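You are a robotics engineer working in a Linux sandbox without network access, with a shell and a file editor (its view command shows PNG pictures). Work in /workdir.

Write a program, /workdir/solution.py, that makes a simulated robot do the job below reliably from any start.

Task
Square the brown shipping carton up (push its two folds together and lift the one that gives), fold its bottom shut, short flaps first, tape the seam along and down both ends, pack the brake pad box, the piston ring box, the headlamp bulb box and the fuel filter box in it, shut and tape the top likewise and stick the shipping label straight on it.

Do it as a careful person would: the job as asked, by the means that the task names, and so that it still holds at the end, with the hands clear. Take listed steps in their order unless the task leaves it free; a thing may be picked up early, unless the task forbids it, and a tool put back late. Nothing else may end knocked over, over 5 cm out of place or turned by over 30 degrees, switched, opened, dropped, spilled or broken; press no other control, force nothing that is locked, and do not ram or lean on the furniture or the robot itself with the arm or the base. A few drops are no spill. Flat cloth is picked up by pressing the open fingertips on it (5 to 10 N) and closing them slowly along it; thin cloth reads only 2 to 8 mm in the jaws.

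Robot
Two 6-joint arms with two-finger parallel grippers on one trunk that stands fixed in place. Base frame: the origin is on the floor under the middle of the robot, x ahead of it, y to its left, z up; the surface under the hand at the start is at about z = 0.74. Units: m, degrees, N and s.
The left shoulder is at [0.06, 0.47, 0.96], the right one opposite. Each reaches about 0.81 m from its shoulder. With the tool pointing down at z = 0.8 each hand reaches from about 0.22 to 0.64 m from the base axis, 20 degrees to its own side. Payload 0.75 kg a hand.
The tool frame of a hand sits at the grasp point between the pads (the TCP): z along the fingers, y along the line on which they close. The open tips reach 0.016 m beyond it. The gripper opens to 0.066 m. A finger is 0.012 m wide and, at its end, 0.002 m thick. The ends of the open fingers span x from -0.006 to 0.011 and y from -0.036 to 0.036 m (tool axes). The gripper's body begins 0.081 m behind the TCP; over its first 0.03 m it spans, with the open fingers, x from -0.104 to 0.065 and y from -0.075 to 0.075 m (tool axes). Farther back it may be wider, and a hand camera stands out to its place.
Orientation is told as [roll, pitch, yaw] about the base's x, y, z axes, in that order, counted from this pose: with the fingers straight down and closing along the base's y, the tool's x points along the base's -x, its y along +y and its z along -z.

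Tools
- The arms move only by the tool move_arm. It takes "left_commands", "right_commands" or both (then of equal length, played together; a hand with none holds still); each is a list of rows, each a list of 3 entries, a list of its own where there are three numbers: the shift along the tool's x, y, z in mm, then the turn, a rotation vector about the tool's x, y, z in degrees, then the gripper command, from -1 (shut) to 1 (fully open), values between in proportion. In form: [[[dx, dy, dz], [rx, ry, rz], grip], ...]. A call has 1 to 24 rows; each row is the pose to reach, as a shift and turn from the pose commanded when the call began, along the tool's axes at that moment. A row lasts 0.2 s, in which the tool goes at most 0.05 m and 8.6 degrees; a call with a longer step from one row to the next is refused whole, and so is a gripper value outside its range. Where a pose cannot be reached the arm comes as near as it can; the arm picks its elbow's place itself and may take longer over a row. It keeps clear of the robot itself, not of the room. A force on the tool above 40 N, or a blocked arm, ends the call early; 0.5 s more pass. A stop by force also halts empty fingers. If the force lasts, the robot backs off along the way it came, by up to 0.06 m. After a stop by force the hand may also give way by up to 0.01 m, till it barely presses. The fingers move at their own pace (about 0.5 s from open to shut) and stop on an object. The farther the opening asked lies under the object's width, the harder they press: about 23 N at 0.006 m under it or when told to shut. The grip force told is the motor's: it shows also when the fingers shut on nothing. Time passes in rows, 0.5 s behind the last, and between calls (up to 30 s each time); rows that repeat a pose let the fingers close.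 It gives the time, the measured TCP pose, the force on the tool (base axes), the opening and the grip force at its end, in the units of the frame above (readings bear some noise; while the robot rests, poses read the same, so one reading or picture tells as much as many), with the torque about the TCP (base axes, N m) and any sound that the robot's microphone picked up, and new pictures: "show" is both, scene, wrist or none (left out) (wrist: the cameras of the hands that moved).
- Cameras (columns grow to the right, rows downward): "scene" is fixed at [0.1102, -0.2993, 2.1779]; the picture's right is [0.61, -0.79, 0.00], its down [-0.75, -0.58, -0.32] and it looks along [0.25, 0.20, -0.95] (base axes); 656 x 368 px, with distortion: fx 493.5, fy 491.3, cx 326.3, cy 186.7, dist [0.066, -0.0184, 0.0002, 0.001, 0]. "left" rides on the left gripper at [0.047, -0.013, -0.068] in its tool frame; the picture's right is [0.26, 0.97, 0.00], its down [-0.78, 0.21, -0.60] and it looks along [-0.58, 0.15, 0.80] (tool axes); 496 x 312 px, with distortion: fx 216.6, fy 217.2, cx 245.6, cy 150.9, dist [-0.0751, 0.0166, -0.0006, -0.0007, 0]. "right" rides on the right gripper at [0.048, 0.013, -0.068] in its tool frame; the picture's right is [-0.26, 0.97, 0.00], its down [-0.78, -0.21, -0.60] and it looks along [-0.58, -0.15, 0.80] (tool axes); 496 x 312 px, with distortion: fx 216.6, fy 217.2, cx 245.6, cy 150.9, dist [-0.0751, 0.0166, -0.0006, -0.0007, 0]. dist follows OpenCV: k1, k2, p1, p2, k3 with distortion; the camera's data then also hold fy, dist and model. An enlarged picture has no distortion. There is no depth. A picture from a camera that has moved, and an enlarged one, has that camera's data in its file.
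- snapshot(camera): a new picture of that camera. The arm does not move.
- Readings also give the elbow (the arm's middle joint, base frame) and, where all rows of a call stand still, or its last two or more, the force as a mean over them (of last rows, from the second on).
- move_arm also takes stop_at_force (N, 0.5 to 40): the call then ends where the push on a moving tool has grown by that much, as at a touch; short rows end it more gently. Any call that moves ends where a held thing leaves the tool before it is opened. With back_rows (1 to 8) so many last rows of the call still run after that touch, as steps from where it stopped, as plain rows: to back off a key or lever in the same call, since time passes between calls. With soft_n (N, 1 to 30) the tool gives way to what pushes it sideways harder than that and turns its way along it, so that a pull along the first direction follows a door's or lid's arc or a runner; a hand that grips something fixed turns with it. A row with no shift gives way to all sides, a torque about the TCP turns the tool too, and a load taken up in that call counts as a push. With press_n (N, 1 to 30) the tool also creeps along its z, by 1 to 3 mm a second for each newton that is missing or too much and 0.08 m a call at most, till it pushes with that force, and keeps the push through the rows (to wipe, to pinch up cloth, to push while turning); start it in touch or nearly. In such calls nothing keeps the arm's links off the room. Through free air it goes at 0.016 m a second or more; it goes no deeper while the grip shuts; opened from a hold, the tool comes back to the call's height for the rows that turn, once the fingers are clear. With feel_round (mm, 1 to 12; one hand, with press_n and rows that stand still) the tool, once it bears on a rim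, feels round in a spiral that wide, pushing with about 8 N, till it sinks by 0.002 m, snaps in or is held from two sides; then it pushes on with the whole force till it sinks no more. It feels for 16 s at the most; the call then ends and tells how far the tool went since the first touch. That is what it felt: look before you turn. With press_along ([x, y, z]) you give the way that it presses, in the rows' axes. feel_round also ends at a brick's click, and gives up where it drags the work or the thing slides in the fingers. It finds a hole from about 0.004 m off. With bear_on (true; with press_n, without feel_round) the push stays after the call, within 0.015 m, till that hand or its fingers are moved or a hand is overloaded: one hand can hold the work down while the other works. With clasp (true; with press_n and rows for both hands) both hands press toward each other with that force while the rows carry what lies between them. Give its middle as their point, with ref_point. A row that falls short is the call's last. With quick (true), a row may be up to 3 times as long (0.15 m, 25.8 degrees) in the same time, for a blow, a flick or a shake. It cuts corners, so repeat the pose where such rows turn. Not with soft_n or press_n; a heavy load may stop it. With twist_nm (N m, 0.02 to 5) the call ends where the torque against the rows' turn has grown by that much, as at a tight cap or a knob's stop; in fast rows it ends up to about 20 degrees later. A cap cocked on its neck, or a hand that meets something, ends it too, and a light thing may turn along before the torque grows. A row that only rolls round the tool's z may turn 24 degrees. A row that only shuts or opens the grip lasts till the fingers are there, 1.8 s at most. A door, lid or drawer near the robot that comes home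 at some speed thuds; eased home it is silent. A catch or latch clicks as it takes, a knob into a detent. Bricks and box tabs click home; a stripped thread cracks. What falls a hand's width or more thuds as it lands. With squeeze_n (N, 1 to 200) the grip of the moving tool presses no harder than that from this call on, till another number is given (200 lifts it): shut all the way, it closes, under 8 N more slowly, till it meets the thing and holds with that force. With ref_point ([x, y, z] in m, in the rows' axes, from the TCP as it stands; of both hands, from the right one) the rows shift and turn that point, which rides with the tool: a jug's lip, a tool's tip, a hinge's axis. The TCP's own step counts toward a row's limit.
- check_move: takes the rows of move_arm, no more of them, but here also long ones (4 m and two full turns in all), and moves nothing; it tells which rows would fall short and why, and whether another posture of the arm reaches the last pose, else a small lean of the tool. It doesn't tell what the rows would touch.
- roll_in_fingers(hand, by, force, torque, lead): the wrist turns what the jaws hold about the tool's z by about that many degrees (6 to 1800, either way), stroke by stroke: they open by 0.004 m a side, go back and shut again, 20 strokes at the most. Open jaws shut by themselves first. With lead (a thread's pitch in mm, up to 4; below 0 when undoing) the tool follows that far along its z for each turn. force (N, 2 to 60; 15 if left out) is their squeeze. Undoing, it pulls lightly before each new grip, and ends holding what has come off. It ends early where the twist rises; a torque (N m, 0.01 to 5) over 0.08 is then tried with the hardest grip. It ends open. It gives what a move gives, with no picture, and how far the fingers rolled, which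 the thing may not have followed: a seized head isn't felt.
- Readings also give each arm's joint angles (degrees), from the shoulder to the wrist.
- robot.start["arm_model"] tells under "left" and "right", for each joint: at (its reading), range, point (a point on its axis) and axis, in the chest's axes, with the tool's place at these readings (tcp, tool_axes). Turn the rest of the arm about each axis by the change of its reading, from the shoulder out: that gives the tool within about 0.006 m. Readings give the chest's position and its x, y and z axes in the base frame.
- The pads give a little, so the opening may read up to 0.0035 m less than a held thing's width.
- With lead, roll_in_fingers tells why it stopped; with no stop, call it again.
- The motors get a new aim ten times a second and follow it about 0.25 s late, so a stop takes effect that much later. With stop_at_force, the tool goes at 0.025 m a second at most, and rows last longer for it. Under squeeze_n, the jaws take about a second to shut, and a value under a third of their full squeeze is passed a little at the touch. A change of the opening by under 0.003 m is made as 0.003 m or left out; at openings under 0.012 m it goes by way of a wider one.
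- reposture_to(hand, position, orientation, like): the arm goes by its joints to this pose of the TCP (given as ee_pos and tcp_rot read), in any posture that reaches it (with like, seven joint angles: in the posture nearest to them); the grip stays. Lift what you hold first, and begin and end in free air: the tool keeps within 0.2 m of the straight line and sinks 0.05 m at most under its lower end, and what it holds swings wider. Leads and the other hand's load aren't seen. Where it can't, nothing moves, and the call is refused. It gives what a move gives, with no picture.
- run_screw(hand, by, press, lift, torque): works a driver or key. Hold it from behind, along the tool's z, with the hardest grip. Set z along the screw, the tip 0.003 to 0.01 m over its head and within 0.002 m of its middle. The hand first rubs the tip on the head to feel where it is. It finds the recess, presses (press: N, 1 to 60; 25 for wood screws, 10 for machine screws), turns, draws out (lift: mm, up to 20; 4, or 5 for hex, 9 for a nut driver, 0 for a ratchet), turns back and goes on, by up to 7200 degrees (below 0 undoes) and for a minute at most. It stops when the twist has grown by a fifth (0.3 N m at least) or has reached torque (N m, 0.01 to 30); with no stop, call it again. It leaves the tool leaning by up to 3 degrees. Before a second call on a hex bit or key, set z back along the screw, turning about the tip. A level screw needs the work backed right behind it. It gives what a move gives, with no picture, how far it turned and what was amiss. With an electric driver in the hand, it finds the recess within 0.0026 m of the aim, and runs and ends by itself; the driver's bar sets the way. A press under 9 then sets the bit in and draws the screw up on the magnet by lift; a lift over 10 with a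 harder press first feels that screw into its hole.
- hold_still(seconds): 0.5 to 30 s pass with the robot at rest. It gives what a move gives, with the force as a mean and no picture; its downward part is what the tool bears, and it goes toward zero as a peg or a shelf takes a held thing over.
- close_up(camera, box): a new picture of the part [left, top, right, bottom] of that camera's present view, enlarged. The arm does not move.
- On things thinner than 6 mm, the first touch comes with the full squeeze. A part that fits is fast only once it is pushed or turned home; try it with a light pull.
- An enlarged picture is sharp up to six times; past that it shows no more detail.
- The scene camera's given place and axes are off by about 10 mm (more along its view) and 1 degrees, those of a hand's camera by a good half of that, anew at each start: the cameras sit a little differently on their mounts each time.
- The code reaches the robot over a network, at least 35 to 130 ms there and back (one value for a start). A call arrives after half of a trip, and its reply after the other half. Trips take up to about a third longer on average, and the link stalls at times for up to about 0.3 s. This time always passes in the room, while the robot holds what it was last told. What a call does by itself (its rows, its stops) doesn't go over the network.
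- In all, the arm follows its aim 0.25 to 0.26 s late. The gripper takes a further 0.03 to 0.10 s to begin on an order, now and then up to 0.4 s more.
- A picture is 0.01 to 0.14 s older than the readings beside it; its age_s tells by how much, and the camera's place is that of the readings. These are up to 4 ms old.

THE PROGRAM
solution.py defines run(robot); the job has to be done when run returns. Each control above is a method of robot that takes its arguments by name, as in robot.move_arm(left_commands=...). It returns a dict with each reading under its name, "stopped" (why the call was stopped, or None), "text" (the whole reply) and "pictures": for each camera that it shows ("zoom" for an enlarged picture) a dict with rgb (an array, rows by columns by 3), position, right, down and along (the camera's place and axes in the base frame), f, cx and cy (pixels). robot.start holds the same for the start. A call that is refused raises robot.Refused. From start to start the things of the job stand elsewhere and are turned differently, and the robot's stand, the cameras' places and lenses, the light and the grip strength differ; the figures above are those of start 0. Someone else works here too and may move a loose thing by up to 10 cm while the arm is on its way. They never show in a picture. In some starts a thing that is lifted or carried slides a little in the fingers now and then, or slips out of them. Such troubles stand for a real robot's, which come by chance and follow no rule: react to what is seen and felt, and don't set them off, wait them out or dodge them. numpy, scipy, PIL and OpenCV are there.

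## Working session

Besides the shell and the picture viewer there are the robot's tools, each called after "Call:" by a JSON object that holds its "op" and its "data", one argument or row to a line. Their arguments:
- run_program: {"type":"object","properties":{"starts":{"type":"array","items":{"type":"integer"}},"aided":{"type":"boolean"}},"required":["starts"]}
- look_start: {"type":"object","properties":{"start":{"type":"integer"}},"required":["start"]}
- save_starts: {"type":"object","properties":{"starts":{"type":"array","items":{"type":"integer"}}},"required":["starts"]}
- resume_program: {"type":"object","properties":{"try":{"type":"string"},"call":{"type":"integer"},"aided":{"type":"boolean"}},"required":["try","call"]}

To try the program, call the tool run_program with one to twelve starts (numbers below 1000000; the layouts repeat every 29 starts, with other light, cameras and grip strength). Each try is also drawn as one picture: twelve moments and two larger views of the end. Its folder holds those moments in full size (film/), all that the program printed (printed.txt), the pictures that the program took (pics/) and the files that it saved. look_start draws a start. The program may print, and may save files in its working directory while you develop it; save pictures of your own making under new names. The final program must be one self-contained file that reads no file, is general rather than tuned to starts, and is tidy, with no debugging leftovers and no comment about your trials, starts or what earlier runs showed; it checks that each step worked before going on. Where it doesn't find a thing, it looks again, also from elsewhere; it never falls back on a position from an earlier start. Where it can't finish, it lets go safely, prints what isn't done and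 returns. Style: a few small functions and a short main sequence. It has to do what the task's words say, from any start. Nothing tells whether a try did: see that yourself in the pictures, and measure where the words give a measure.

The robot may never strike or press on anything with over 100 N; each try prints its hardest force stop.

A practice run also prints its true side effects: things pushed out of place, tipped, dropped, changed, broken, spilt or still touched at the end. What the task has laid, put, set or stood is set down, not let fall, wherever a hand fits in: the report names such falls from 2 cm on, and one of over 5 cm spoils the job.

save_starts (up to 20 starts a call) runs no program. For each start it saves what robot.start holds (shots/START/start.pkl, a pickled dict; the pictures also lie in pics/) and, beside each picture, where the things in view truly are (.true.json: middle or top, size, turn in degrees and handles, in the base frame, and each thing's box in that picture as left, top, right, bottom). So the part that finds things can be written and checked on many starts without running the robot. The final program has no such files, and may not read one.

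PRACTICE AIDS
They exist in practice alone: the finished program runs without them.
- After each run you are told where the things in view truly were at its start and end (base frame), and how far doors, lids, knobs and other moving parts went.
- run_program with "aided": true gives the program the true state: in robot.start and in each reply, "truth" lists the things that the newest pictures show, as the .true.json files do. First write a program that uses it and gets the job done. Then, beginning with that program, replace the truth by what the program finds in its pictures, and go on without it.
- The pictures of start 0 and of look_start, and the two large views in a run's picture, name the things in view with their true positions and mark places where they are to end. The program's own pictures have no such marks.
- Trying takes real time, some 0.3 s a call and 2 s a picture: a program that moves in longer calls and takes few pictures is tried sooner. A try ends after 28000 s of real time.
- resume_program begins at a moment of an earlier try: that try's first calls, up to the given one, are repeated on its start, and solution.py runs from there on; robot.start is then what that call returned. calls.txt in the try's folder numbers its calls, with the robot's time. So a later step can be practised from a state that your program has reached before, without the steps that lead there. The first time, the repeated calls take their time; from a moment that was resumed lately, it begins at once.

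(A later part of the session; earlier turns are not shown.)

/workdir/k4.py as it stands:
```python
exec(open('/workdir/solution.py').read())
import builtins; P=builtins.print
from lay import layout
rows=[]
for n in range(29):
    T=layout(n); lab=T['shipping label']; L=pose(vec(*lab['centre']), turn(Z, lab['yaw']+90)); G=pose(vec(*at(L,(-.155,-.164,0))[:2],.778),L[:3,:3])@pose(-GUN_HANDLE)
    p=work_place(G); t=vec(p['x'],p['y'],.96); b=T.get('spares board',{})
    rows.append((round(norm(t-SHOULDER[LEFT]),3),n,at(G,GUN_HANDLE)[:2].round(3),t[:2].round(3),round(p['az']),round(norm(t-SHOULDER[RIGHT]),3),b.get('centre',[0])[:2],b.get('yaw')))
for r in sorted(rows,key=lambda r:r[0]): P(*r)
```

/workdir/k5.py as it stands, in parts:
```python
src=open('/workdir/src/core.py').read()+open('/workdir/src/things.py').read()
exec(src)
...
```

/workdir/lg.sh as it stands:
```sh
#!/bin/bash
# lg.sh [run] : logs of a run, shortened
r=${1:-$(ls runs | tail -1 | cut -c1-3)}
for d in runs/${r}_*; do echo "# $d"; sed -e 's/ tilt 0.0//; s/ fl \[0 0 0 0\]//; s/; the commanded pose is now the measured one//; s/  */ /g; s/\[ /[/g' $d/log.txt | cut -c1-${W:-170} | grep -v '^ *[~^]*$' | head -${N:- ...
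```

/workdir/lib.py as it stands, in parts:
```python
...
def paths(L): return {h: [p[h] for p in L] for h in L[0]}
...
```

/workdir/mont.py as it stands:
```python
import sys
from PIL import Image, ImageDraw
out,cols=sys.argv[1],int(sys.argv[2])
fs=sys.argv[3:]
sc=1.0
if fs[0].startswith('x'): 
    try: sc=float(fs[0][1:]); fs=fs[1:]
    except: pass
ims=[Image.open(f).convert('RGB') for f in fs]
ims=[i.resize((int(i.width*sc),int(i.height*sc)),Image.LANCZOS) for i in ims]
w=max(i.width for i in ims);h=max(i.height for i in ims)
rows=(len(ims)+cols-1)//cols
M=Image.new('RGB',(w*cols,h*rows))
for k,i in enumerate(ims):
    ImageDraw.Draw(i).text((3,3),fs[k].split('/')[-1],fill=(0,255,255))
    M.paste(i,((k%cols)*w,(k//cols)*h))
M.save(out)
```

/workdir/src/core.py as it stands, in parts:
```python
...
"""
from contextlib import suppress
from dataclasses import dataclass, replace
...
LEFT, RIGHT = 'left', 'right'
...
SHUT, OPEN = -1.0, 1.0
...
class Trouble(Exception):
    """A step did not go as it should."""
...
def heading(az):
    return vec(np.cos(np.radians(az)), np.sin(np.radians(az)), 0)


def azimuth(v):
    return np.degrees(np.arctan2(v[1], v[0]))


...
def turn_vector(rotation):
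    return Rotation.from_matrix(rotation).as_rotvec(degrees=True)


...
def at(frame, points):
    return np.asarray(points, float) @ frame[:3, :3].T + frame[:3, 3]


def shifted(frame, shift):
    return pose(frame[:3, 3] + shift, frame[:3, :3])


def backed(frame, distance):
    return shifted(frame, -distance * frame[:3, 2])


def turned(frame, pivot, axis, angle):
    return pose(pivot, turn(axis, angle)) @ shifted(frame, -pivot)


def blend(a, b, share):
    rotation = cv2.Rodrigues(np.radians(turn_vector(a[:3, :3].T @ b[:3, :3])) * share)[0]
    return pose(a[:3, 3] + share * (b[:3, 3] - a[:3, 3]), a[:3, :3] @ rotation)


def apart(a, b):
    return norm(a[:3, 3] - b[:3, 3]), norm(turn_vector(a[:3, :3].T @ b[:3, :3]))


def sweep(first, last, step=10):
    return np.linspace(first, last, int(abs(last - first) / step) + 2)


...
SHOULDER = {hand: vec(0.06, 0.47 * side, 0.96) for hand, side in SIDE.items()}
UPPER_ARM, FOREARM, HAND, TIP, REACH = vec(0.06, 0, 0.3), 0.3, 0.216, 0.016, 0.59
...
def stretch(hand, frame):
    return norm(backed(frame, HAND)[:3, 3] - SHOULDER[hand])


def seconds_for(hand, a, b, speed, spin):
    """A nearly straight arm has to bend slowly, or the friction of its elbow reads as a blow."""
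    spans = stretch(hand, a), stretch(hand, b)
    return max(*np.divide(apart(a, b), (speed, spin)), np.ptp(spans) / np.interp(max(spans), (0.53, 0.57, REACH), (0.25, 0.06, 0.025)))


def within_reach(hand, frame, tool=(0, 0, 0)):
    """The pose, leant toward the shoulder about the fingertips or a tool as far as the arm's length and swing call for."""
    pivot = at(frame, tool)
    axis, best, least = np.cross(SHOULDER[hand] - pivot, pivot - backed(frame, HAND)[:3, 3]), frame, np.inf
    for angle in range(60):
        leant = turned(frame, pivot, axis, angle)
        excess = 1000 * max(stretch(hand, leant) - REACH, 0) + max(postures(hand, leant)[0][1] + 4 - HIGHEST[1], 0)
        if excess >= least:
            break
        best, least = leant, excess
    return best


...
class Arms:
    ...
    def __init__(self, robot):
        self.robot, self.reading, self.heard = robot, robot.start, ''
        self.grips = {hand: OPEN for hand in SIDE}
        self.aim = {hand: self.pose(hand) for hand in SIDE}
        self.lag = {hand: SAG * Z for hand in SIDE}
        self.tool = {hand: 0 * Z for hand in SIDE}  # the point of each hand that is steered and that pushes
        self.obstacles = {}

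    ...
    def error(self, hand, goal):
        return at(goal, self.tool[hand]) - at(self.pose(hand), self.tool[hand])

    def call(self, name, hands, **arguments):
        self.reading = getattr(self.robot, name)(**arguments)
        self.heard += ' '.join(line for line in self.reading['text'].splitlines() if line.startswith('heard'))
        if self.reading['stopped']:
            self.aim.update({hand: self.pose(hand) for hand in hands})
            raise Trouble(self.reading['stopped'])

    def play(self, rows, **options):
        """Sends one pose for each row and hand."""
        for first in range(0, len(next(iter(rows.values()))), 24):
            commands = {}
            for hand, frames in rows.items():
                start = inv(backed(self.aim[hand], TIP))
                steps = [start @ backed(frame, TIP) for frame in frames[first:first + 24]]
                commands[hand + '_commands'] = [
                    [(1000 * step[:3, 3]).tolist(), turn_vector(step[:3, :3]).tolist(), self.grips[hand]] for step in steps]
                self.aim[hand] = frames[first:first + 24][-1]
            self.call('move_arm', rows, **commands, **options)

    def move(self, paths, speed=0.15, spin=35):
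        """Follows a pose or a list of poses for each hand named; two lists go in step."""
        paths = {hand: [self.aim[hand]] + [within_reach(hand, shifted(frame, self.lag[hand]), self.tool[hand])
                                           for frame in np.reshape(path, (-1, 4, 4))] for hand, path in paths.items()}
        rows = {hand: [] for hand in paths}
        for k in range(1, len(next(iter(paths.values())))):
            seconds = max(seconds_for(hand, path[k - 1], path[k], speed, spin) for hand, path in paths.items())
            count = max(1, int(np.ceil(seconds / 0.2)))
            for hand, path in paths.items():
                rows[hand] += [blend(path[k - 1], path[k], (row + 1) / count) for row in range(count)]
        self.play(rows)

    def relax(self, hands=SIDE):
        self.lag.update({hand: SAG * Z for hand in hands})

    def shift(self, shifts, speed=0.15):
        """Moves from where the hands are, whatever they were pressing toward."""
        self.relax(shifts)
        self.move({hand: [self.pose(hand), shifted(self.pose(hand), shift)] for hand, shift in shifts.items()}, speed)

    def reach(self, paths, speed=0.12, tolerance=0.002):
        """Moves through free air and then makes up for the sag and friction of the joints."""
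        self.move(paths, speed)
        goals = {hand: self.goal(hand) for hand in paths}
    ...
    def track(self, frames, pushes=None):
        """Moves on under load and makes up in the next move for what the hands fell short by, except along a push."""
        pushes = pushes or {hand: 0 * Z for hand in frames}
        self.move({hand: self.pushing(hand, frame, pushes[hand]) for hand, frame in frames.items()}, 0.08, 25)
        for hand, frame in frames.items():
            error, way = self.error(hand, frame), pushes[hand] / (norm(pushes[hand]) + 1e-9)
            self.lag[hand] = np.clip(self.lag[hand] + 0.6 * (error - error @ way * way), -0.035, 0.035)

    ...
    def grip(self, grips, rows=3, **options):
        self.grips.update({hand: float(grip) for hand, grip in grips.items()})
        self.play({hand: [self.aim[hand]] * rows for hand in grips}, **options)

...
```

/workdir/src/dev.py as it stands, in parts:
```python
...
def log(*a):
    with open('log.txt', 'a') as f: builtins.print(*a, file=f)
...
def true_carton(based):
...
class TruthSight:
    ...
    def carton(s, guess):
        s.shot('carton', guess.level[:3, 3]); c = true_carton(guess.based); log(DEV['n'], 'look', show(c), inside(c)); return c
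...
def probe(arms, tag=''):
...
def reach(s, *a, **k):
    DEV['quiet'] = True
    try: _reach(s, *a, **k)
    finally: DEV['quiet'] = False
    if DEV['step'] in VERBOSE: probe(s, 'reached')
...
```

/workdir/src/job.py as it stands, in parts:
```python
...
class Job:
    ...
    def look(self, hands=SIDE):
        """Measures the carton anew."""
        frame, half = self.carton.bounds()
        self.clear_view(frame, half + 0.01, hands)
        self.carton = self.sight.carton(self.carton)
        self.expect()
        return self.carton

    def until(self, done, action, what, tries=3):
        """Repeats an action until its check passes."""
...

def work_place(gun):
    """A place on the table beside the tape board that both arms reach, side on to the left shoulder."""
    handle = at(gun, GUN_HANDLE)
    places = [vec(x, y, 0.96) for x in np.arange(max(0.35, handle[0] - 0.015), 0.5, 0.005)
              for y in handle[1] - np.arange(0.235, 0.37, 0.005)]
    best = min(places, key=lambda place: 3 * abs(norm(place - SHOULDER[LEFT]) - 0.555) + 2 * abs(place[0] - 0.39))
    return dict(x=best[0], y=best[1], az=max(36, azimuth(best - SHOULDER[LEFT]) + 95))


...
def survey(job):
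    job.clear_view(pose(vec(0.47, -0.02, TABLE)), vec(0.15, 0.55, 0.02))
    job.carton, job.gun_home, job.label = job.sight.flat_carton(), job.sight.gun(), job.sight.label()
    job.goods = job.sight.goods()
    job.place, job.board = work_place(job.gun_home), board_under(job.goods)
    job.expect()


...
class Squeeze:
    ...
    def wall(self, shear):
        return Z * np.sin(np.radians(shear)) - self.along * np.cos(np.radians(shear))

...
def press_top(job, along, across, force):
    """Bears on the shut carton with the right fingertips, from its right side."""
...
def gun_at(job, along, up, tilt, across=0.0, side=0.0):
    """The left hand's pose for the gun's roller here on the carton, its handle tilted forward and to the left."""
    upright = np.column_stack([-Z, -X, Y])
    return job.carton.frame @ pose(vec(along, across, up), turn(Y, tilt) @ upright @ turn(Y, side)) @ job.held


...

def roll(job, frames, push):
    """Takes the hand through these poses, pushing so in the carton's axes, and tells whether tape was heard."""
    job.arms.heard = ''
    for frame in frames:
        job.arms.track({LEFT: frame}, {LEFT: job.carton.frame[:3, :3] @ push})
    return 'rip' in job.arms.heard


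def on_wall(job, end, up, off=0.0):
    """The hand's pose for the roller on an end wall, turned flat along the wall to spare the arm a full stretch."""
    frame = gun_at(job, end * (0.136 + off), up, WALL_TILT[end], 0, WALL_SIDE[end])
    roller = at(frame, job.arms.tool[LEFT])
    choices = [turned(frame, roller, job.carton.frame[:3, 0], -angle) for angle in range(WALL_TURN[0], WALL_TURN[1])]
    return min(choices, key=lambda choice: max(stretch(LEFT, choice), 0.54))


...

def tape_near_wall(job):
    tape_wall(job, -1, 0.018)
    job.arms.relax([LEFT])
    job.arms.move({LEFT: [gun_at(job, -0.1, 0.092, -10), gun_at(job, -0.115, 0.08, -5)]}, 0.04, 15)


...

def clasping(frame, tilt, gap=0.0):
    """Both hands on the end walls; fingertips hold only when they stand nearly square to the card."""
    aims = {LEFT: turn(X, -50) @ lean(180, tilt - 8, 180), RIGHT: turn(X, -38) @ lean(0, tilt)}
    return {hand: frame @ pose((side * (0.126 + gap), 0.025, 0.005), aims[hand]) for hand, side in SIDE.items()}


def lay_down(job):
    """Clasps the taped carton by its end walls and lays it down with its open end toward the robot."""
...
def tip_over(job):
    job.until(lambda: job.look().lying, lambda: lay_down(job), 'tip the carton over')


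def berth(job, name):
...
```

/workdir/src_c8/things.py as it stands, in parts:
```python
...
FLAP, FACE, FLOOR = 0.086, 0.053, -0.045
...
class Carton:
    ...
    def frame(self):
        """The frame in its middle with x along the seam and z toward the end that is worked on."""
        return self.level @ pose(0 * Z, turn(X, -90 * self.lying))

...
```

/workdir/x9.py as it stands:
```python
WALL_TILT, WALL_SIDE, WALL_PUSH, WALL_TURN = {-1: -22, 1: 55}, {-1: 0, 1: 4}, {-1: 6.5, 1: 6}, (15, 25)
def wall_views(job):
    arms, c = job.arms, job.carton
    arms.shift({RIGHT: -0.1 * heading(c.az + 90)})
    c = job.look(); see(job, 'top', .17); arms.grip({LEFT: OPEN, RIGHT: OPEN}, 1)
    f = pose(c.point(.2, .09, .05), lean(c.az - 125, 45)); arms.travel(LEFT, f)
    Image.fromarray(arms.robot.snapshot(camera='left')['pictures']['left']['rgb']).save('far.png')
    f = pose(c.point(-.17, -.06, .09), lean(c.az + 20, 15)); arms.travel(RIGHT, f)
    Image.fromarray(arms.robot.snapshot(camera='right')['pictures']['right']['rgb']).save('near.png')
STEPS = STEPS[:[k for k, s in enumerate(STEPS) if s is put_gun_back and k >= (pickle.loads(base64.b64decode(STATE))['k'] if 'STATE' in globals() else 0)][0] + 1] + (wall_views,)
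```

```bash
cd /workdir; python3 - <<'EOF'
s=open('src/job.py').read()
old=s[s.index('def tape_near_wall('):s.index('def clasping(')]
new='''def tear_off(job, along, tilt):
    """Draws the gun aside until the tape parts, so that the next strip can begin anywhere."""
    job.arms.relax([LEFT])
    job.arms.move({LEFT: [gun_at(job, along, 0.1, tilt, across) for across in (0, 0.13)]}, 0.1, 25)


def tape_near_wall(job):
    tape_wall(job, -1, 0.018)
    tear_off(job, -0.12, -8)
    job.arms.reach({LEFT: [gun_at(job, -0.115, up, -5) for up in (0.1, 0.08)]}, tolerance=0.004)


def tape_top(job, first, last):
    frames = [gun_at(job, along, FACE + 0.012, np.interp(along, (-0.04, 0.04), (-3, 8)), 0, 1) for along in sweep(first, last, 0.025)]
    if not roll(job, frames, -10 * Z):
        raise Trouble('the tape did not take on the seam')


def tape_far_wall(job):
    """The gun swings over in the air and is drawn back against the wall."""
    tear_off(job, 0.14, 12)
    job.arms.move({LEFT: [gun_at(job, 0.16, 0.08, 35, 0.06), on_wall(job, 1, 0.03, 0.025)]}, 0.1, 25)
    tape_wall(job, 1, -0.012)
    tear_off(job, 0.14, 45)


def tape_seam(job):
    arms = job.arms
    tape_near_wall(job)
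    tape_top(job, -0.11, -0.04)
    arms.shift({RIGHT: 0.04 * Z})
    arms.grip({RIGHT: SHUT}, 1)
    arms.shift({RIGHT: -0.07 * heading(job.carton.az + 90) + 0.01 * Z})
    press_top(job, -0.05, -0.06, 14)
    tape_top(job, -0.04, 0.135)
    tape_far_wall(job)
    arms.move({LEFT: gun_at(job, 0.1, 0.11, 10, 0.17)})
    arms.shift({RIGHT: 0.07 * Z})


'''
s=s.replace(old,new)
open('src/job.py','w').write(s)
EOF
cat x9.py > x12.py; cat >> x12.py <<'EOF'
_tw = tape_wall
def tape_wall(job, end, lowest):
    if end > 0:
        A = job.carton.frame[:3, 1]; push = -end * WALL_PUSH[end] * X
        for lat in (.036, .03, .024, .018):
            job.arms.relax([LEFT]); job.arms.reach({LEFT: shifted(on_wall(job, end, -.01, 0.02), lat * A)}, tolerance=0.004)
            f = shifted(on_wall(job, end, -.01), lat * A); roll(job, [f], push / 2); r = roll(job, [f], push); log('LAT', lat, r)
            job.arms.move({LEFT: shifted(on_wall(job, end, -.01, 0.02), lat * A)})
            if r: break
    _tw(job, end, lowest)
EOF
./b.py -r 102 16 -v tape_seam -x x12.py
```

```text
resume 102_start17 call 598
```

Call:
{"op": "resume_program", "data": {
  "try": "102_start17",
  "call": 598,
  "aided": true
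}}

```text
start 17: the program ran to its end; ended at 764 s after 65 calls; force stops 0; side effects: tape gun is still touched; picture: runs/112_start17/film.png
truly, at the start (base frame, m): brake pad box middle [0.406, -0.43, 0.764], turned 56.0 degrees; brown shipping carton inside top [0.426, 0.155, 0.828], turned -94.0 degrees; piston ring box middle [0.492, -0.48, 0.76], turned 63.0 degrees; headlamp bulb box middle [0.481, -0.3, 0.769], turned 61.0 degrees; fuel filter box middle [0.568, -0.35, 0.768], turned 58.0 degrees; shipping label middle [0.539, 0.524, 0.824], turned -90.0 degrees; brown shipping carton back bottom flap middle [0.364, -0.011, 0.752], turned to 0.0 degrees (shut 90.0, open 0.0); brown shipping carton front bottom flap middle [0.377, 0.159, 0.742], turned to 0.0 degrees (shut 90.0, open 0.0); brown shipping carton left bottom flap middle [0.383, 0.193, 0.749], turned to 0.0 degrees (shut 90.0, open 0.0); brown shipping carton back wall middle [0.458, -0.018, 0.752], turned to 178.0 degrees (shut 90.0, open 0.0); brown shipping carton left wall middle [0.473, 0.187, 0.749], turned to 2.0 degrees (shut 90.0, open 0.0); brown shipping carton back top flap middle [0.551, -0.024, 0.752], turned to 0.0 degrees (shut 90.0, open 0.0); spares board middle [0.492, -0.381, 0.75], turned -30.0 degrees; brown shipping carton left top flap middle [0.562, 0.18, 0.749], turned to 0.0 degrees (shut 90.0, open 0.0); brown shipping carton front top flap middle [0.564, 0.145, 0.742], turned to 0.0 degrees (shut 90.0, open 0.0)
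truly, at the end (base frame, m): brown shipping carton middle [0.639, 0.064, 0.792], turned -164.0 degrees; fuel filter box middle [0.611, 0.149, 0.806], turned 106.0 degrees; shipping label middle [0.539, 0.524, 0.824], turned -90.0 degrees; red tape gun middle [0.472, 0.075, 0.982], turned -150.0 degrees; brown shipping carton right top flap middle [0.536, 0.126, 0.84], turned to 88.9 degrees (shut 90.0, open 0.0); brown shipping carton front top flap middle [0.63, 0.097, 0.869], turned to 52.9 degrees (shut 90.0, open 0.0); brown shipping carton back top flap middle [0.595, 0.196, 0.869], turned to 53.0 degrees (shut 90.0, open 0.0); brown shipping carton right wall middle [0.495, 0.113, 0.792], turned to 87.8 degrees (shut 90.0, open 0.0); brown shipping carton left top flap middle [0.689, 0.166, 0.84], turned to 89.4 degrees (shut 90.0, open 0.0); brown shipping carton front bottom flap middle [0.627, 0.105, 0.742], turned to 90.0 degrees (shut 90.0, open 0.0); spares board middle [0.492, -0.381, 0.75], turned -30.0 degrees; brown shipping carton left bottom flap middle [0.689, 0.166, 0.745], turned to 89.7 degrees (shut 90.0, open 0.0); carton leaflet middle [0.851, 0.063, 0.873], turned -93.0 degrees
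truly, parts that move: brown shipping carton back bottom flap turns from 90 (shut) to 0 (open) degrees: 0 at the start, 0 to 0 on the way, 0 at the end; brown shipping carton front bottom flap turns from 90 (shut) to 0 (open) degrees: 0 at the start, 0 to 90 on the way, 90 at the end; brown shipping carton left bottom flap turns from 90 (shut) to 0 (open) degrees: 0 at the start, 0 to 89.8 on the way, 89.7 at the end; brown shipping carton back wall turns from 90 (shut) to 0 (open) degrees: 178 at the start, 92.1 to 178 on the way, 92.2 at the end; brown shipping carton left wall turns from 90 (shut) to 0 (open) degrees: 2 at the start, 2 to 2 on the way, 2 at the end; brown shipping carton back top flap turns from 90 (shut) to 0 (open) degrees: 0 at the start, 0 to 90.3 on the way, 53 at the end; brown shipping carton left top flap turns from 90 (shut) to 0 (open) degrees: 0 at the start, 0 to 90.5 on the way, 89.4 at the end; brown shipping carton front top flap turns from 90 (shut) to 0 (open) degrees: 0 at the start, 0 to 90.3 on the way, 52.9 at the end
```

```bash
cd /workdir; N=100 W=150 ./lg.sh | grep -v "GUN \[-\?[0-9]\{1,2\} -\?[0-9] 6[2-5]\]" | sed 's/(0.38.*based//; s/piv.*\] //'; cd runs/112_start17; python3 ../../mont.py /workdir/v/m.png 3 x0.8 far.png near.png *_top.png
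```

```text
# runs/112_start17
== 16 tape_seam call 599 t=717.7
 604 reached  GUN [-146 -5 25] est [-150 -7 26] lean -25 side 13 
 606 GUN [-145 -10 25] est [-146 -2 24] lean -24 side 17 
 608 GUN [-134 -16 20] est [-126 -2 25] lean -24 side 18 
 610 GUN [-137 -16 16] est [-125 0 23] lean -22 side 18 
 612  GUN [-134 -14 15] est [-121 4 22] lean -22 side 17 
 614  GUN [-135 -9 26] est [-121 8 35] lean -23 side 15 
 616 GUN [-136 -13 49] est [-120 2 61] lean -24 side 15 
 618 GUN [-101 -14 79] est [-101 -4 83] lean -31 side 13 
 620 GUN [-128 125 84] est [-123 134 87] lean -8 side 1 snap
 624 reached GUN [-125 -10 78] est [-117 -1 79] lean -4 side 1 
 626 GUN [-136 13 23] est [-130 22 22] lean -0 side -3 rip, snap
 628 GUN [-135 4 20] est [-125 15 19] lean 4 side -3 rip
 630 GUN [-136 -1 19] est [-109 11 20] lean 12 side -3 
 632  GUN [-135 5 25] est [-97 17 22] lean 16 side -2 
 634 (0.424,0.051) az 37 sh 92 based fl [89 90 74 74] GUN [-136 -1 23] est [-97 10 24] lean 13 side -2 
 636 (0.426,0.053) az 37 sh 92 based fl [89 90 74 53] GUN [-134 0 23] est [-98 9 24] lean 12 side -3 rip
 638 (0.456,0.054) az 33 sh 92 based fl [89 90 54 53] GUN [-136 4 22] est [-111 17 25] lean 8 side -1 
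 643 reached (0.457,0.052) az 28 sh 92 based fl [89 90 53 53] GUN [-137 -4 23] est [-114 11 25] lean 8 side -1 d[-1 -2 0 -1 0
 645 (0.458,0.053) az 28 sh 92 based fl [89 90 53 53] GUN [-136 -4 23] est [-115 11 26] lean 7 side -1 
 647 (0.469,0.061) az 26 sh 92 based fl [89 90 53 53] GUN [-139 4 20] est [-119 18 23] lean 7 side -1 
 649 (0.488,0.071) az 25 sh 92 based fl [89 90 53 53] GUN [-138 1 28] est [-120 11 29] lean 8 side -2 
 651 (0.508,0.081) az 25 sh 92 based fl [89 90 53 53] GUN [-139 -5 36] est [-124 4 36] lean 9 side -1 
 653 (0.528,0.091) az 25 sh 92 based fl [89 89 53 53] GUN [-139 -5 38] est [-124 3 36] lean 10 side -0 
 655 (0.542,0.100) az 24 sh 92 based fl [89 89 53 53] GUN [-138 -5 39] est [-125 4 36] lean 12 side 1 
 657 (0.558,0.110) az 22 sh 92 based fl [89 89 53 53] GUN [-139 -6 39] est [-125 6 36] lean 12 side 2 
 659 (0.570,0.121) az 20 sh 92 based fl [89 89 53 53] GUN [-139 -12 40] est [-126 -1 36] lean 13 side 2 
 661 (0.592,0.135) az 17 sh 92 based fl [89 89 53 53] GUN [-138 -17 41] est [-127 -4 37] lean 12 side 3 
 663 (0.613,0.146) az 16 sh 92 based fl [89 89 53 53] GUN [-138 -18 41] est [-128 -4 36] lean 12 side 4 
Traceback (most recent call last):
 File "solution.py", line 1203, in run
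 try: step(job)
 File "solution.py", line 880, in tape_seam
 tape_top(job, -0.04, 0.135)
 File "solution.py", line 861, in tape_top
 raise Trouble('the tape did not take on the seam')
<run_path>.Trouble: the tape did not take on the seam
== end call 663 t 763.9Traceback (most recent call last):
  File "/workdir/runs/112_start17/../../mont.py", line 9, in <module>
    ims=[Image.open(f).convert('RGB') for f in fs]
         ~~~~~~~~~~^^^
    fp = builtins.open(filename, "rb")
FileNotFoundError: [Errno 2] No such file or directory: 'far.png'
```

```bash
cd /workdir; cat > x12.py <<'EOF'
def tape_seam(job):
    arms = job.arms
    def trial(end, tilt, side, rot, lat, up):
        def f(off):
            fr = gun_at(job, end * (.136 + off), up, tilt, lat, side); return turned(fr, at(fr, arms.tool[LEFT]), job.carton.frame[:3, 0], -rot)
        arms.relax([LEFT]); arms.reach({LEFT: f(.02)}, tolerance=.004); got = None
        for force in (2, 4, 5.5, 7, 9):
            if roll(job, [f(0)], -end * force * X): got = force; break
        probe(arms, f'T{(end, tilt, side, rot, lat)} -> {got}')
        arms.relax([LEFT]); arms.move({LEFT: [f(.025), shifted(f(.025), .12 * job.carton.frame[:3, 1] + .03 * Z)]}, .1); job.carton = true_carton(True)
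    for a in ((-8, 0, 0, 0), (-8, 0, 0, .024), (-8, 0, 0, -.024), (-8, 0, 0, .032)): trial(-1, *a, .03)
    arms.move({LEFT: [gun_at(job, -.1, .1, 0, .15), gun_at(job, .14, .1, 20, .15), gun_at(job, .17, .06, 50, .1)]})
    for a in ((55, 4, 15, 0), (55, 0, 0, 0), (55, 4, 0, 0), (63, 6, 0, 0), (48, 3, 0, 0), (55, 3, 0, .024), (55, 3, 0, -.024), (55, 3, 0, .032)): trial(1, *a, 0)
STEPS = STEPS[:16] + (tape_seam,)
EOF
./b.py -r 102 16 -x x12.py
```

```text
resume 102_start17 call 598
```

Call:
{"op": "resume_program", "data": {
  "try": "102_start17",
  "call": 598,
  "aided": true
}}

```text
start 17: the program ran to its end; ended at 780 s after 54 calls; force stops 1, the hardest at 40 N; side effects: spares carton back top is still touched; spares carton front top is still touched; tape gun is still touched; picture: runs/113_start17/film.png
truly, at the start (base frame, m): brake pad box middle [0.406, -0.43, 0.764], turned 56.0 degrees; brown shipping carton inside top [0.426, 0.155, 0.828], turned -94.0 degrees; piston ring box middle [0.492, -0.48, 0.76], turned 63.0 degrees; headlamp bulb box middle [0.481, -0.3, 0.769], turned 61.0 degrees; fuel filter box middle [0.568, -0.35, 0.768], turned 58.0 degrees; shipping label middle [0.539, 0.524, 0.824], turned -90.0 degrees; brown shipping carton back bottom flap middle [0.364, -0.011, 0.752], turned to 0.0 degrees (shut 90.0, open 0.0); brown shipping carton front bottom flap middle [0.377, 0.159, 0.742], turned to 0.0 degrees (shut 90.0, open 0.0); brown shipping carton left bottom flap middle [0.383, 0.193, 0.749], turned to 0.0 degrees (shut 90.0, open 0.0); brown shipping carton back wall middle [0.458, -0.018, 0.752], turned to 178.0 degrees (shut 90.0, open 0.0); brown shipping carton left wall middle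 [0.473, 0.187, 0.749], turned to 2.0 degrees (shut 90.0, open 0.0); brown shipping carton back top flap middle [0.551, -0.024, 0.752], turned to 0.0 degrees (shut 90.0, open 0.0); spares board middle [0.492, -0.381, 0.75], turned -30.0 degrees; brown shipping carton left top flap middle [0.562, 0.18, 0.749], turned to 0.0 degrees (shut 90.0, open 0.0); brown shipping carton front top flap middle [0.564, 0.145, 0.742], turned to 0.0 degrees (shut 90.0, open 0.0)
truly, at the end (base frame, m): brown shipping carton middle [0.446, -0.039, 0.792], turned -140.0 degrees; shipping label middle [0.539, 0.524, 0.824], turned -90.0 degrees; brown shipping carton left top flap middle [0.449, 0.075, 0.839], turned to 90.1 degrees (shut 90.0, open 0.0); brown shipping carton front top flap middle [0.418, -0.006, 0.843], turned to 90.0 degrees (shut 90.0, open 0.0); brown shipping carton back top flap middle [0.357, 0.057, 0.843], turned to 89.7 degrees (shut 90.0, open 0.0); red tape gun middle [0.538, 0.217, 0.868], turned -145.0 degrees; brown shipping carton back wall middle [0.33, 0.09, 0.792], turned to 92.3 degrees (shut 90.0, open 0.0); brown shipping carton right top flap middle [0.326, -0.023, 0.839], turned to 89.7 degrees (shut 90.0, open 0.0); brown shipping carton right wall middle [0.294, -0.052, 0.792], turned to 87.7 degrees (shut 90.0, open 0.0); tape board middle [0.479, 0.442, 0.75], turned -90.0 degrees; carton leaflet middle [0.814, 0.058, 0.873], turned -87.0 degrees; label feeder middle [0.565, 0.524, 0.786], turned -90.0 degrees
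truly, parts that move: brown shipping carton back bottom flap turns from 90 (shut) to 0 (open) degrees: 0 at the start, 0 to 0 on the way, 0 at the end; brown shipping carton front bottom flap turns from 90 (shut) to 0 (open) degrees: 0 at the start, 0 to 0 on the way, 0 at the end; brown shipping carton left bottom flap turns from 90 (shut) to 0 (open) degrees: 0 at the start, 0 to 0 on the way, 0 at the end; brown shipping carton back wall turns from 90 (shut) to 0 (open) degrees: 178 at the start, 92.1 to 178 on the way, 92.3 at the end; brown shipping carton left wall turns from 90 (shut) to 0 (open) degrees: 2 at the start, 2 to 2 on the way, 2 at the end; brown shipping carton back top flap turns from 90 (shut) to 0 (open) degrees: 0 at the start, 0 to 90.3 on the way, 89.7 at the end; brown shipping carton left top flap turns from 90 (shut) to 0 (open) degrees: 0 at the start, 0 to 90.5 on the way, 90.1 at the end; brown shipping carton front top flap turns from 90 (shut) to 0 (open) degrees: 0 at the start, 0 to 90.3 on the way, 90 at the end
```

```bash
cd /workdir; N=100 W=190 ./lg.sh | sed 's/ sh.*based//'
```

```text
# runs/113_start17
== 16 tape_seam call 599 t=717.7
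 606 T(-1, -8, 0, 0, 0) -> 4 (0.387,0.024) az 40 GUN [-135 -7 16] est [-126 0 19] lean -9 side -1 piv 47 tw -0 F[-5 -2 -9] d[-1 -3 -1 -2 0 -4] rip
 614 T(-1, -8, 0, 0, 0.024) -> 7 GUN [-135 9 24] est [-114 18 34] lean -8 side 1 piv 48 tw -3 F[-9 -7 -6] d[-2 -3 -1 -2 0 -4] rip
 623 T(-1, -8, 0, 0, -0.024) -> None (0.388,0.025) az 40 GUN [-134 -36 18] est [-101 -31 36] lean -6 side 0 piv 47 tw -5 F[-15 -15 -3] d[-3 -3 0 -3 0 -5] 
 632 T(-1, -8, 0, 0, 0.032) -> None GUN [-136 22 19] est [-105 22 38] lean -6 side -0 piv 46 tw -5 F[-14 -12 -3] d[-3 -3 0 -3 1 -5] 
 642 T(1, 55, 4, 15, 0) -> 7 GUN [138 1 0] est [120 3 2] lean 53 side 12 piv 45 tw 6 F[4 0 -8] d[2 -2 -1 1 1 5] rip
 651 T(1, 55, 0, 0, 0) -> 7 GUN [141 14 -1] est [121 -2 4] lean 50 side -5 piv 41 tw 6 F[6 -1 -8] d[2 -2 -1 2 1 6] rip
 NOTE 652 heard: snap, rip | stopped in row 8 (left hand): the force on the tool passed its limit at 40 N (the readings are from after the stop)
ion.py", line 249, in play
 self.call('move_arm', rows, **commands, **options)
 File "solution.py", line 237, in call
 raise Trouble(self.reading['stopped'])
<run_path>.Trouble: stopped in row 8 (left hand): the force on the tool passed its limit at 40 N (the readings are from after the stop)
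== end call 652 t 780.1
```

```bash
cd /workdir; python3 - <<'EOF'
s=open('src/job.py').read()
old=s[s.index('def roll(job'):s.index('def clasping(')]
new='''def take_hold(job, frame, way, forces):
    """Presses the roller on the card, harder and then to either side, until the tape is heard to take."""
    arms = job.arms
    for aside in np.outer((0, 0.016, -0.016), job.carton.frame[:3, 1]):
        arms.relax([LEFT])
        arms.reach({LEFT: shifted(frame, aside - 0.024 * way)}, 0.08, 0.004)
        for force in forces:
            arms.heard = ''
            arms.track({LEFT: shifted(frame, aside)}, {LEFT: force * way})
            if 'rip' in arms.heard:
                return aside, force
        arms.move({LEFT: shifted(frame, aside - 0.024 * way)}, 0.08)
    raise Trouble('the tape did not take')


def roll_off(job, frames, way, forces, least=0):
    """Lays tape along these poses until the roller runs off the edge of the face that it presses on."""
    arms, way = job.arms, job.carton.frame[:3, :3] @ way
    aside, force = take_hold(job, frames[0], way, forces)
    depths = []
    for frame in frames:
        arms.track({LEFT: shifted(frame, aside)}, {LEFT: max(force + 1.5, least) * way})
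        depths.append(-arms.error(LEFT, frame) @ way)
        if depths[-1] > np.median(depths) + 0.014:
            break
    arms.relax([LEFT])


def tape_top(job, end):
    """From the middle of the seam to one end."""
    alongs = np.arange(-0.03, 0.17, 0.02) if end > 0 else np.arange(-0.025, -0.17, -0.02)
    frames = [gun_at(job, along, FACE + 0.012, np.interp(along, (-0.04, 0.04), (0, 8)), 0, 1) for along in alongs]
    job.arms.move({LEFT: shifted(frames[0], 0.035 * Z)}, 0.1)
    roll_off(job, frames, -Z, (5, 8, 10), 10)
    job.arms.move({LEFT: gun_at(job, end * 0.165, 0.05, 4 + 4 * end)}, 0.08)


def tape_wall(job, end):
    """Upward, since the roller may be a finger's width higher or lower than the arm reads."""
    tilt, side, lowest = (58, 5, -0.015) if end > 0 else (-6, 0, 0.005)
    frames = [gun_at(job, end * 0.136, up, tilt, 0, side) for up in np.arange(lowest, 0.11, 0.015)]
    job.arms.move({LEFT: gun_at(job, end * 0.17, 0.05, tilt, 0, side)}, 0.08, 25)
    roll_off(job, frames, -end * X, (3, 5.5, 7, 8.5))
    job.arms.move({LEFT: gun_at(job, end * 0.11, 0.105, tilt, 0, side)}, 0.06)


def tape_seam(job):
    arms = job.arms
    arms.move({LEFT: gun_at(job, -0.17, 0.1, 0)}, 0.08)
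    tape_top(job, -1)
    arms.shift({RIGHT: 0.04 * Z})
    arms.grip({RIGHT: SHUT}, 1)
    arms.shift({RIGHT: -0.07 * heading(job.carton.az + 90) + 0.01 * Z})
    press_top(job, -0.01, -0.062, 15)
    tape_wall(job, -1)
    tape_top(job, 1)
    tape_wall(job, 1)
    arms.move({LEFT: [gun_at(job, 0.1, 0.11, 20, 0.05), gun_at(job, 0.08, 0.11, 10, 0.17)]}, 0.1, 25)
    arms.shift({RIGHT: 0.07 * Z})


'''
s=s.replace(old,new)
s=s.replace('''def work_place(gun):''','''def work_place(gun, distance):''').replace('''np.arange(max(0.35, handle[0] - 0.015), 0.5, 0.005)
              for y in handle[1] - np.arange(0.235, 0.37, 0.005)]
    best = min(places, key=lambda place: 3 * abs(norm(place - SHOULDER[LEFT]) - 0.555) + 2 * abs(place[0] - 0.39))
    return dict(x=best[0], y=best[1], az=max(36, azimuth(best - SHOULDER[LEFT]) + 95))''','''np.arange(max(0.345, handle[0] - 0.022), 0.5, 0.005)
              for y in handle[1] - np.arange(0.23, 0.4, 0.005)]
    best = min(places, key=lambda place: 3 * abs(norm(place - SHOULDER[LEFT]) - distance) + abs(place[0] - 0.38))
    return dict(x=best[0], y=best[1], az=azimuth(best - SHOULDER[LEFT]) + 99)''')
s=s.replace("work_place(job.gun_home), board_under","work_place(job.gun_home, 0.52), board_under")
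s=s.replace('''    job.until(lambda: job.look().lying, lambda: lay_down(job), 'tip the carton over')
''','''    job.until(lambda: job.look().lying, lambda: lay_down(job), 'tip the carton over')
    job.place = work_place(job.gun_home, 0.555)
''')
open('src/job.py','w').write(s)

s=open('src/core.py').read()
old=s[s.index('def seconds_for('):s.index('def within_reach(')]
new='''def seconds_for(hand, a, b, speed, spin, laden):
    """A nearly straight arm has to bend slowly, or the friction of its elbow reads as a blow."""
    spans = stretch(hand, a), stretch(hand, b)
    bending = np.interp(max(spans) + 0.035 * laden, (0.53, 0.57, 0.59, 0.62), (0.25, 0.06, 0.025, 0.015))
    return max(*np.divide(apart(a, b), (speed, spin)), np.ptp(spans) / bending)


'''
s=s.replace(old,new)
old=s[s.index('    def play(self'):s.index('    def relax(self')]
new='''    def play(self, rows, **options):
        """Sends one pose for each row and hand."""
        for self.row in range(0, len(next(iter(rows.values()))), 24):
            commands = {}
            for hand, frames in rows.items():
                start, frames = inv(backed(self.aim[hand], TIP)), frames[self.row:self.row + 24]
                steps = [start @ backed(frame, TIP) for frame in frames]
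                commands[hand + '_commands'] = [
                    [(1000 * step[:3, 3]).tolist(), turn_vector(step[:3, :3]).tolist(), self.grips[hand]] for step in steps]
                self.aim[hand] = frames[-1]
            self.call('move_arm', rows, **commands, **options)

    def follow(self, paths, speed, spin, slowness=1):
        """The joints' friction can pass for a blow, so a path that was stopped is taken up once more, slowly."""
        rows = {hand: [self.aim[hand]] for hand in paths}
        for step in zip(*paths.values()):
            legs = {hand: (rows[hand][-1], frame) for hand, frame in zip(paths, step)}
            seconds = slowness * max(seconds_for(hand, *leg, speed, spin, self.tool[hand].any()) for hand, leg in legs.items())
            count = max(1, int(np.ceil(seconds / 0.2)))
            for hand, leg in legs.items():
                rows[hand] += [blend(*leg, (row + 1) / count) for row in range(count)]
        try:
            self.play({hand: frames[1:] for hand, frames in rows.items()})
        except Trouble as trouble:
            stop = re.search(r'row (\\d+).*force', str(trouble))
            if slowness > 1 or not stop:
                raise
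            self.follow({hand: frames[self.row + int(stop[1]):] for hand, frames in rows.items()}, speed, spin, 3)

    def move(self, paths, speed=0.15, spin=35):
        """Follows a pose or a list of poses for each hand named; two lists go in step."""
        self.follow({hand: [within_reach(hand, shifted(frame, self.lag[hand]), self.tool[hand])
                            for frame in np.reshape(path, (-1, 4, 4))] for hand, path in paths.items()}, speed, spin)

'''
s=s.replace(old,new).replace("self.robot, self.reading, self.heard = robot, robot.start, ''","self.robot, self.reading, self.heard, self.row = robot, robot.start, '', 0").replace('from contextlib import suppress','import re\nfrom contextlib import suppress')
open('src/core.py','w').write(s)
EOF
sed -i '1d' x9.py; ./b.py -r 102 16 -v tape_seam -x x9.py; python3 - <<'EOF'
s=open('/workdir/k4.py').read().replace('work_place(G)','work_place(G,D)').replace('rows=[]','rows=[]; import sys; D=float(sys.argv[1])').replace("for r in sorted(rows,key=lambda r:r[0]): P(*r)","P(' | '.join(f'{r[1]}: {r[0]} {r[3]} az{r[4]} R{r[5]}' for r in sorted(rows,key=lambda r:r[0])))")
open('/workdir/k4.py','w').write(s)
EOF
python3 k4.py .52; python3 k4.py .555
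```

```text
resume 102_start17 call 598
22: 0.519 [0.38  0.062] az47 R0.621 | 28: 0.519 [0.414 0.091] az52 R0.664 | 0: 0.52 [0.378 0.058] az47 R0.616 | 12: 0.52 [0.38 0.06] az47 R0.619 | 16: 0.52 [0.379 0.059] az47 R0.617 | 20: 0.52 [0.378 0.058] az47 R0.616 | 27: 0.52 [0.428 0.103] az54 R0.681 | 1: 0.521 [0.38  0.058] az47 R0.618 | 2: 0.521 [0.38  0.058] az47 R0.618 | 8: 0.521 [0.408 0.083] az51 R0.653 | 9: 0.521 [0.38  0.058] az47 R0.618 | 17: 0.521 [0.382 0.06 ] az47 R0.62 | 4: 0.522 [0.38  0.058] az47 R0.617 | 5: 0.522 [0.38  0.058] az47 R0.617 | 11: 0.522 [0.38  0.058] az47 R0.617 | 23: 0.522 [0.38  0.058] az47 R0.617 | 19: 0.526 [0.345 0.028] az42 R0.574 | 24: 0.526 [0.345 0.028] az42 R0.574 | 3: 0.529 [0.345 0.025] az42 R0.571 | 21: 0.532 [0.358 0.03 ] az43 R0.582 | 10: 0.533 [0.345 0.02 ] az41 R0.566 | 14: 0.535 [0.345 0.017] az41 R0.564 | 18: 0.538 [0.345 0.014] az41 R0.561 | 6: 0.539 [0.371 0.03 ] az44 R0.589 | 7: 0.542 [0.359 0.017] az42 R0.572 | 26: 0.543 [0.345 0.008] az41 R0.557 | 13: 0.568 [ 0.345 -0.021] az39 R0.532 | 15: 0.579 [ 0.345 -0.034] az38 R0.521 | 25: 0.586 [0.423 0.01 ] az47 R0.601
1: 0.554 [0.38  0.018] az44 R0.584 | 2: 0.554 [0.38  0.018] az44 R0.584 | 4: 0.554 [0.38  0.018] az44 R0.584 | 5: 0.554 [0.38  0.018] az44 R0.584 | 6: 0.554 [0.376 0.015] az44 R0.579 | 7: 0.554 [0.379 0.017] az44 R0.582 | 9: 0.554 [0.38  0.018] az44 R0.584 | 11: 0.554 [0.38  0.018] az44 R0.584 | 19: 0.554 [0.38  0.018] az44 R0.584 | 23: 0.554 [0.38  0.018] az44 R0.584 | 24: 0.554 [0.38  0.018] az44 R0.584 | 8: 0.555 [0.408 0.038] az48 R0.616 | 14: 0.555 [0.38  0.017] az44 R0.583 | 17: 0.555 [0.377 0.015] az44 R0.579 | 18: 0.555 [0.375 0.014] az44 R0.577 | 22: 0.555 [0.38  0.017] az44 R0.582 | 0: 0.556 [0.383 0.018] az45 R0.585 | 16: 0.556 [0.384 0.019] az45 R0.586 |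 20: 0.556 [0.383 0.018] az45 R0.585 | 21: 0.556 [0.378 0.015] az44 R0.58 | 26: 0.556 [0.37  0.008] az43 R0.57 | 27: 0.556 [0.428 0.053] az50 R0.639 | 28: 0.556 [0.414 0.041] az49 R0.622 | 3: 0.557 [0.38  0.015] az44 R0.581 | 10: 0.557 [0.38  0.015] az44 R0.581 | 12: 0.557 [0.38  0.015] az44 R0.581 | 13: 0.568 [ 0.345 -0.021] az39 R0.532 | 15: 0.579 [ 0.345 -0.034] az38 R0.521 | 25: 0.586 [0.423 0.01 ] az47 R0.601
```

Call:
{"op": "resume_program", "data": {
  "try": "102_start17",
  "call": 598,
  "aided": true
}}

```text
start 17: the program ran to its end; ended at 836 s after 140 calls; force stops 0; side effects: none; picture: runs/114_start17/film.png
truly, at the start (base frame, m): brake pad box middle [0.406, -0.43, 0.764], turned 56.0 degrees; brown shipping carton inside top [0.426, 0.155, 0.828], turned -94.0 degrees; piston ring box middle [0.492, -0.48, 0.76], turned 63.0 degrees; headlamp bulb box middle [0.481, -0.3, 0.769], turned 61.0 degrees; fuel filter box middle [0.568, -0.35, 0.768], turned 58.0 degrees; shipping label middle [0.539, 0.524, 0.824], turned -90.0 degrees; brown shipping carton back bottom flap middle [0.364, -0.011, 0.752], turned to 0.0 degrees (shut 90.0, open 0.0); brown shipping carton front bottom flap middle [0.377, 0.159, 0.742], turned to 0.0 degrees (shut 90.0, open 0.0); brown shipping carton left bottom flap middle [0.383, 0.193, 0.749], turned to 0.0 degrees (shut 90.0, open 0.0); brown shipping carton back wall middle [0.458, -0.018, 0.752], turned to 178.0 degrees (shut 90.0, open 0.0); brown shipping carton left wall middle [0.473, 0.187, 0.749], turned to 2.0 degrees (shut 90.0, open 0.0); brown shipping carton back top flap middle [0.551, -0.024, 0.752], turned to 0.0 degrees (shut 90.0, open 0.0); spares board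 middle [0.492, -0.381, 0.75], turned -30.0 degrees; brown shipping carton left top flap middle [0.562, 0.18, 0.749], turned to 0.0 degrees (shut 90.0, open 0.0); brown shipping carton front top flap middle [0.564, 0.145, 0.742], turned to 0.0 degrees (shut 90.0, open 0.0)
truly, at the end (base frame, m): brown shipping carton middle [0.448, -0.038, 0.792], turned -140.0 degrees; shipping label middle [0.539, 0.524, 0.824], turned -90.0 degrees; brown shipping carton right top flap middle [0.328, -0.022, 0.839], turned to 90.1 degrees (shut 90.0, open 0.0); brown shipping carton right wall middle [0.296, -0.051, 0.792], turned to 87.7 degrees (shut 90.0, open 0.0); brown shipping carton left wall middle [0.483, 0.105, 0.792], turned to 87.7 degrees (shut 90.0, open 0.0); brown shipping carton left top flap middle [0.451, 0.076, 0.839], turned to 90.5 degrees (shut 90.0, open 0.0); red tape gun middle [0.488, 0.379, 0.778], turned -1.0 degrees; brown shipping carton front top flap middle [0.42, -0.005, 0.843], turned to 90.3 degrees (shut 90.0, open 0.0); brown shipping carton back top flap middle [0.359, 0.058, 0.843], turned to 90.0 degrees (shut 90.0, open 0.0); brown shipping carton back wall middle [0.332, 0.092, 0.792], turned to 92.3 degrees (shut 90.0, open 0.0); tape board middle [0.479, 0.442, 0.75], turned -90.0 degrees; brown shipping carton back bottom flap middle [0.359, 0.058, 0.742], turned to 90.0 degrees (shut 90.0, open 0.0); label feeder middle [0.565, 0.524, 0.786], turned -90.0 degrees; spares board middle [0.492, -0.381, 0.75], turned -30.0 degrees; carton leaflet middle [0.814, 0.058, 0.873], turned -87.0 degrees
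truly, parts that move: brown shipping carton back bottom flap turns from 90 (shut) to 0 (open) degrees: 0 at the start, 0 to 90 on the way, 90 at the end; brown shipping carton front bottom flap turns from 90 (shut) to 0 (open) degrees: 0 at the start, 0 to 0 on the way, 0 at the end; brown shipping carton left bottom flap turns from 90 (shut) to 0 (open) degrees: 0 at the start, 0 to 0 on the way, 0 at the end; brown shipping carton back wall turns from 90 (shut) to 0 (open) degrees: 178 at the start, 92.1 to 178 on the way, 92.3 at the end; brown shipping carton left wall turns from 90 (shut) to 0 (open) degrees: 2 at the start, 2 to 87.7 on the way, 87.7 at the end; brown shipping carton back top flap turns from 90 (shut) to 0 (open) degrees: 0 at the start, 0 to 90.3 on the way, 90 at the end; brown shipping carton left top flap turns from 90 (shut) to 0 (open) degrees: 0 at the start, 0 to 90.5 on the way, 90.5 at the end; brown shipping carton front top flap turns from 90 (shut) to 0 (open) degrees: 0 at the start, 0 to 90.3 on the way, 90.3 at the end
```

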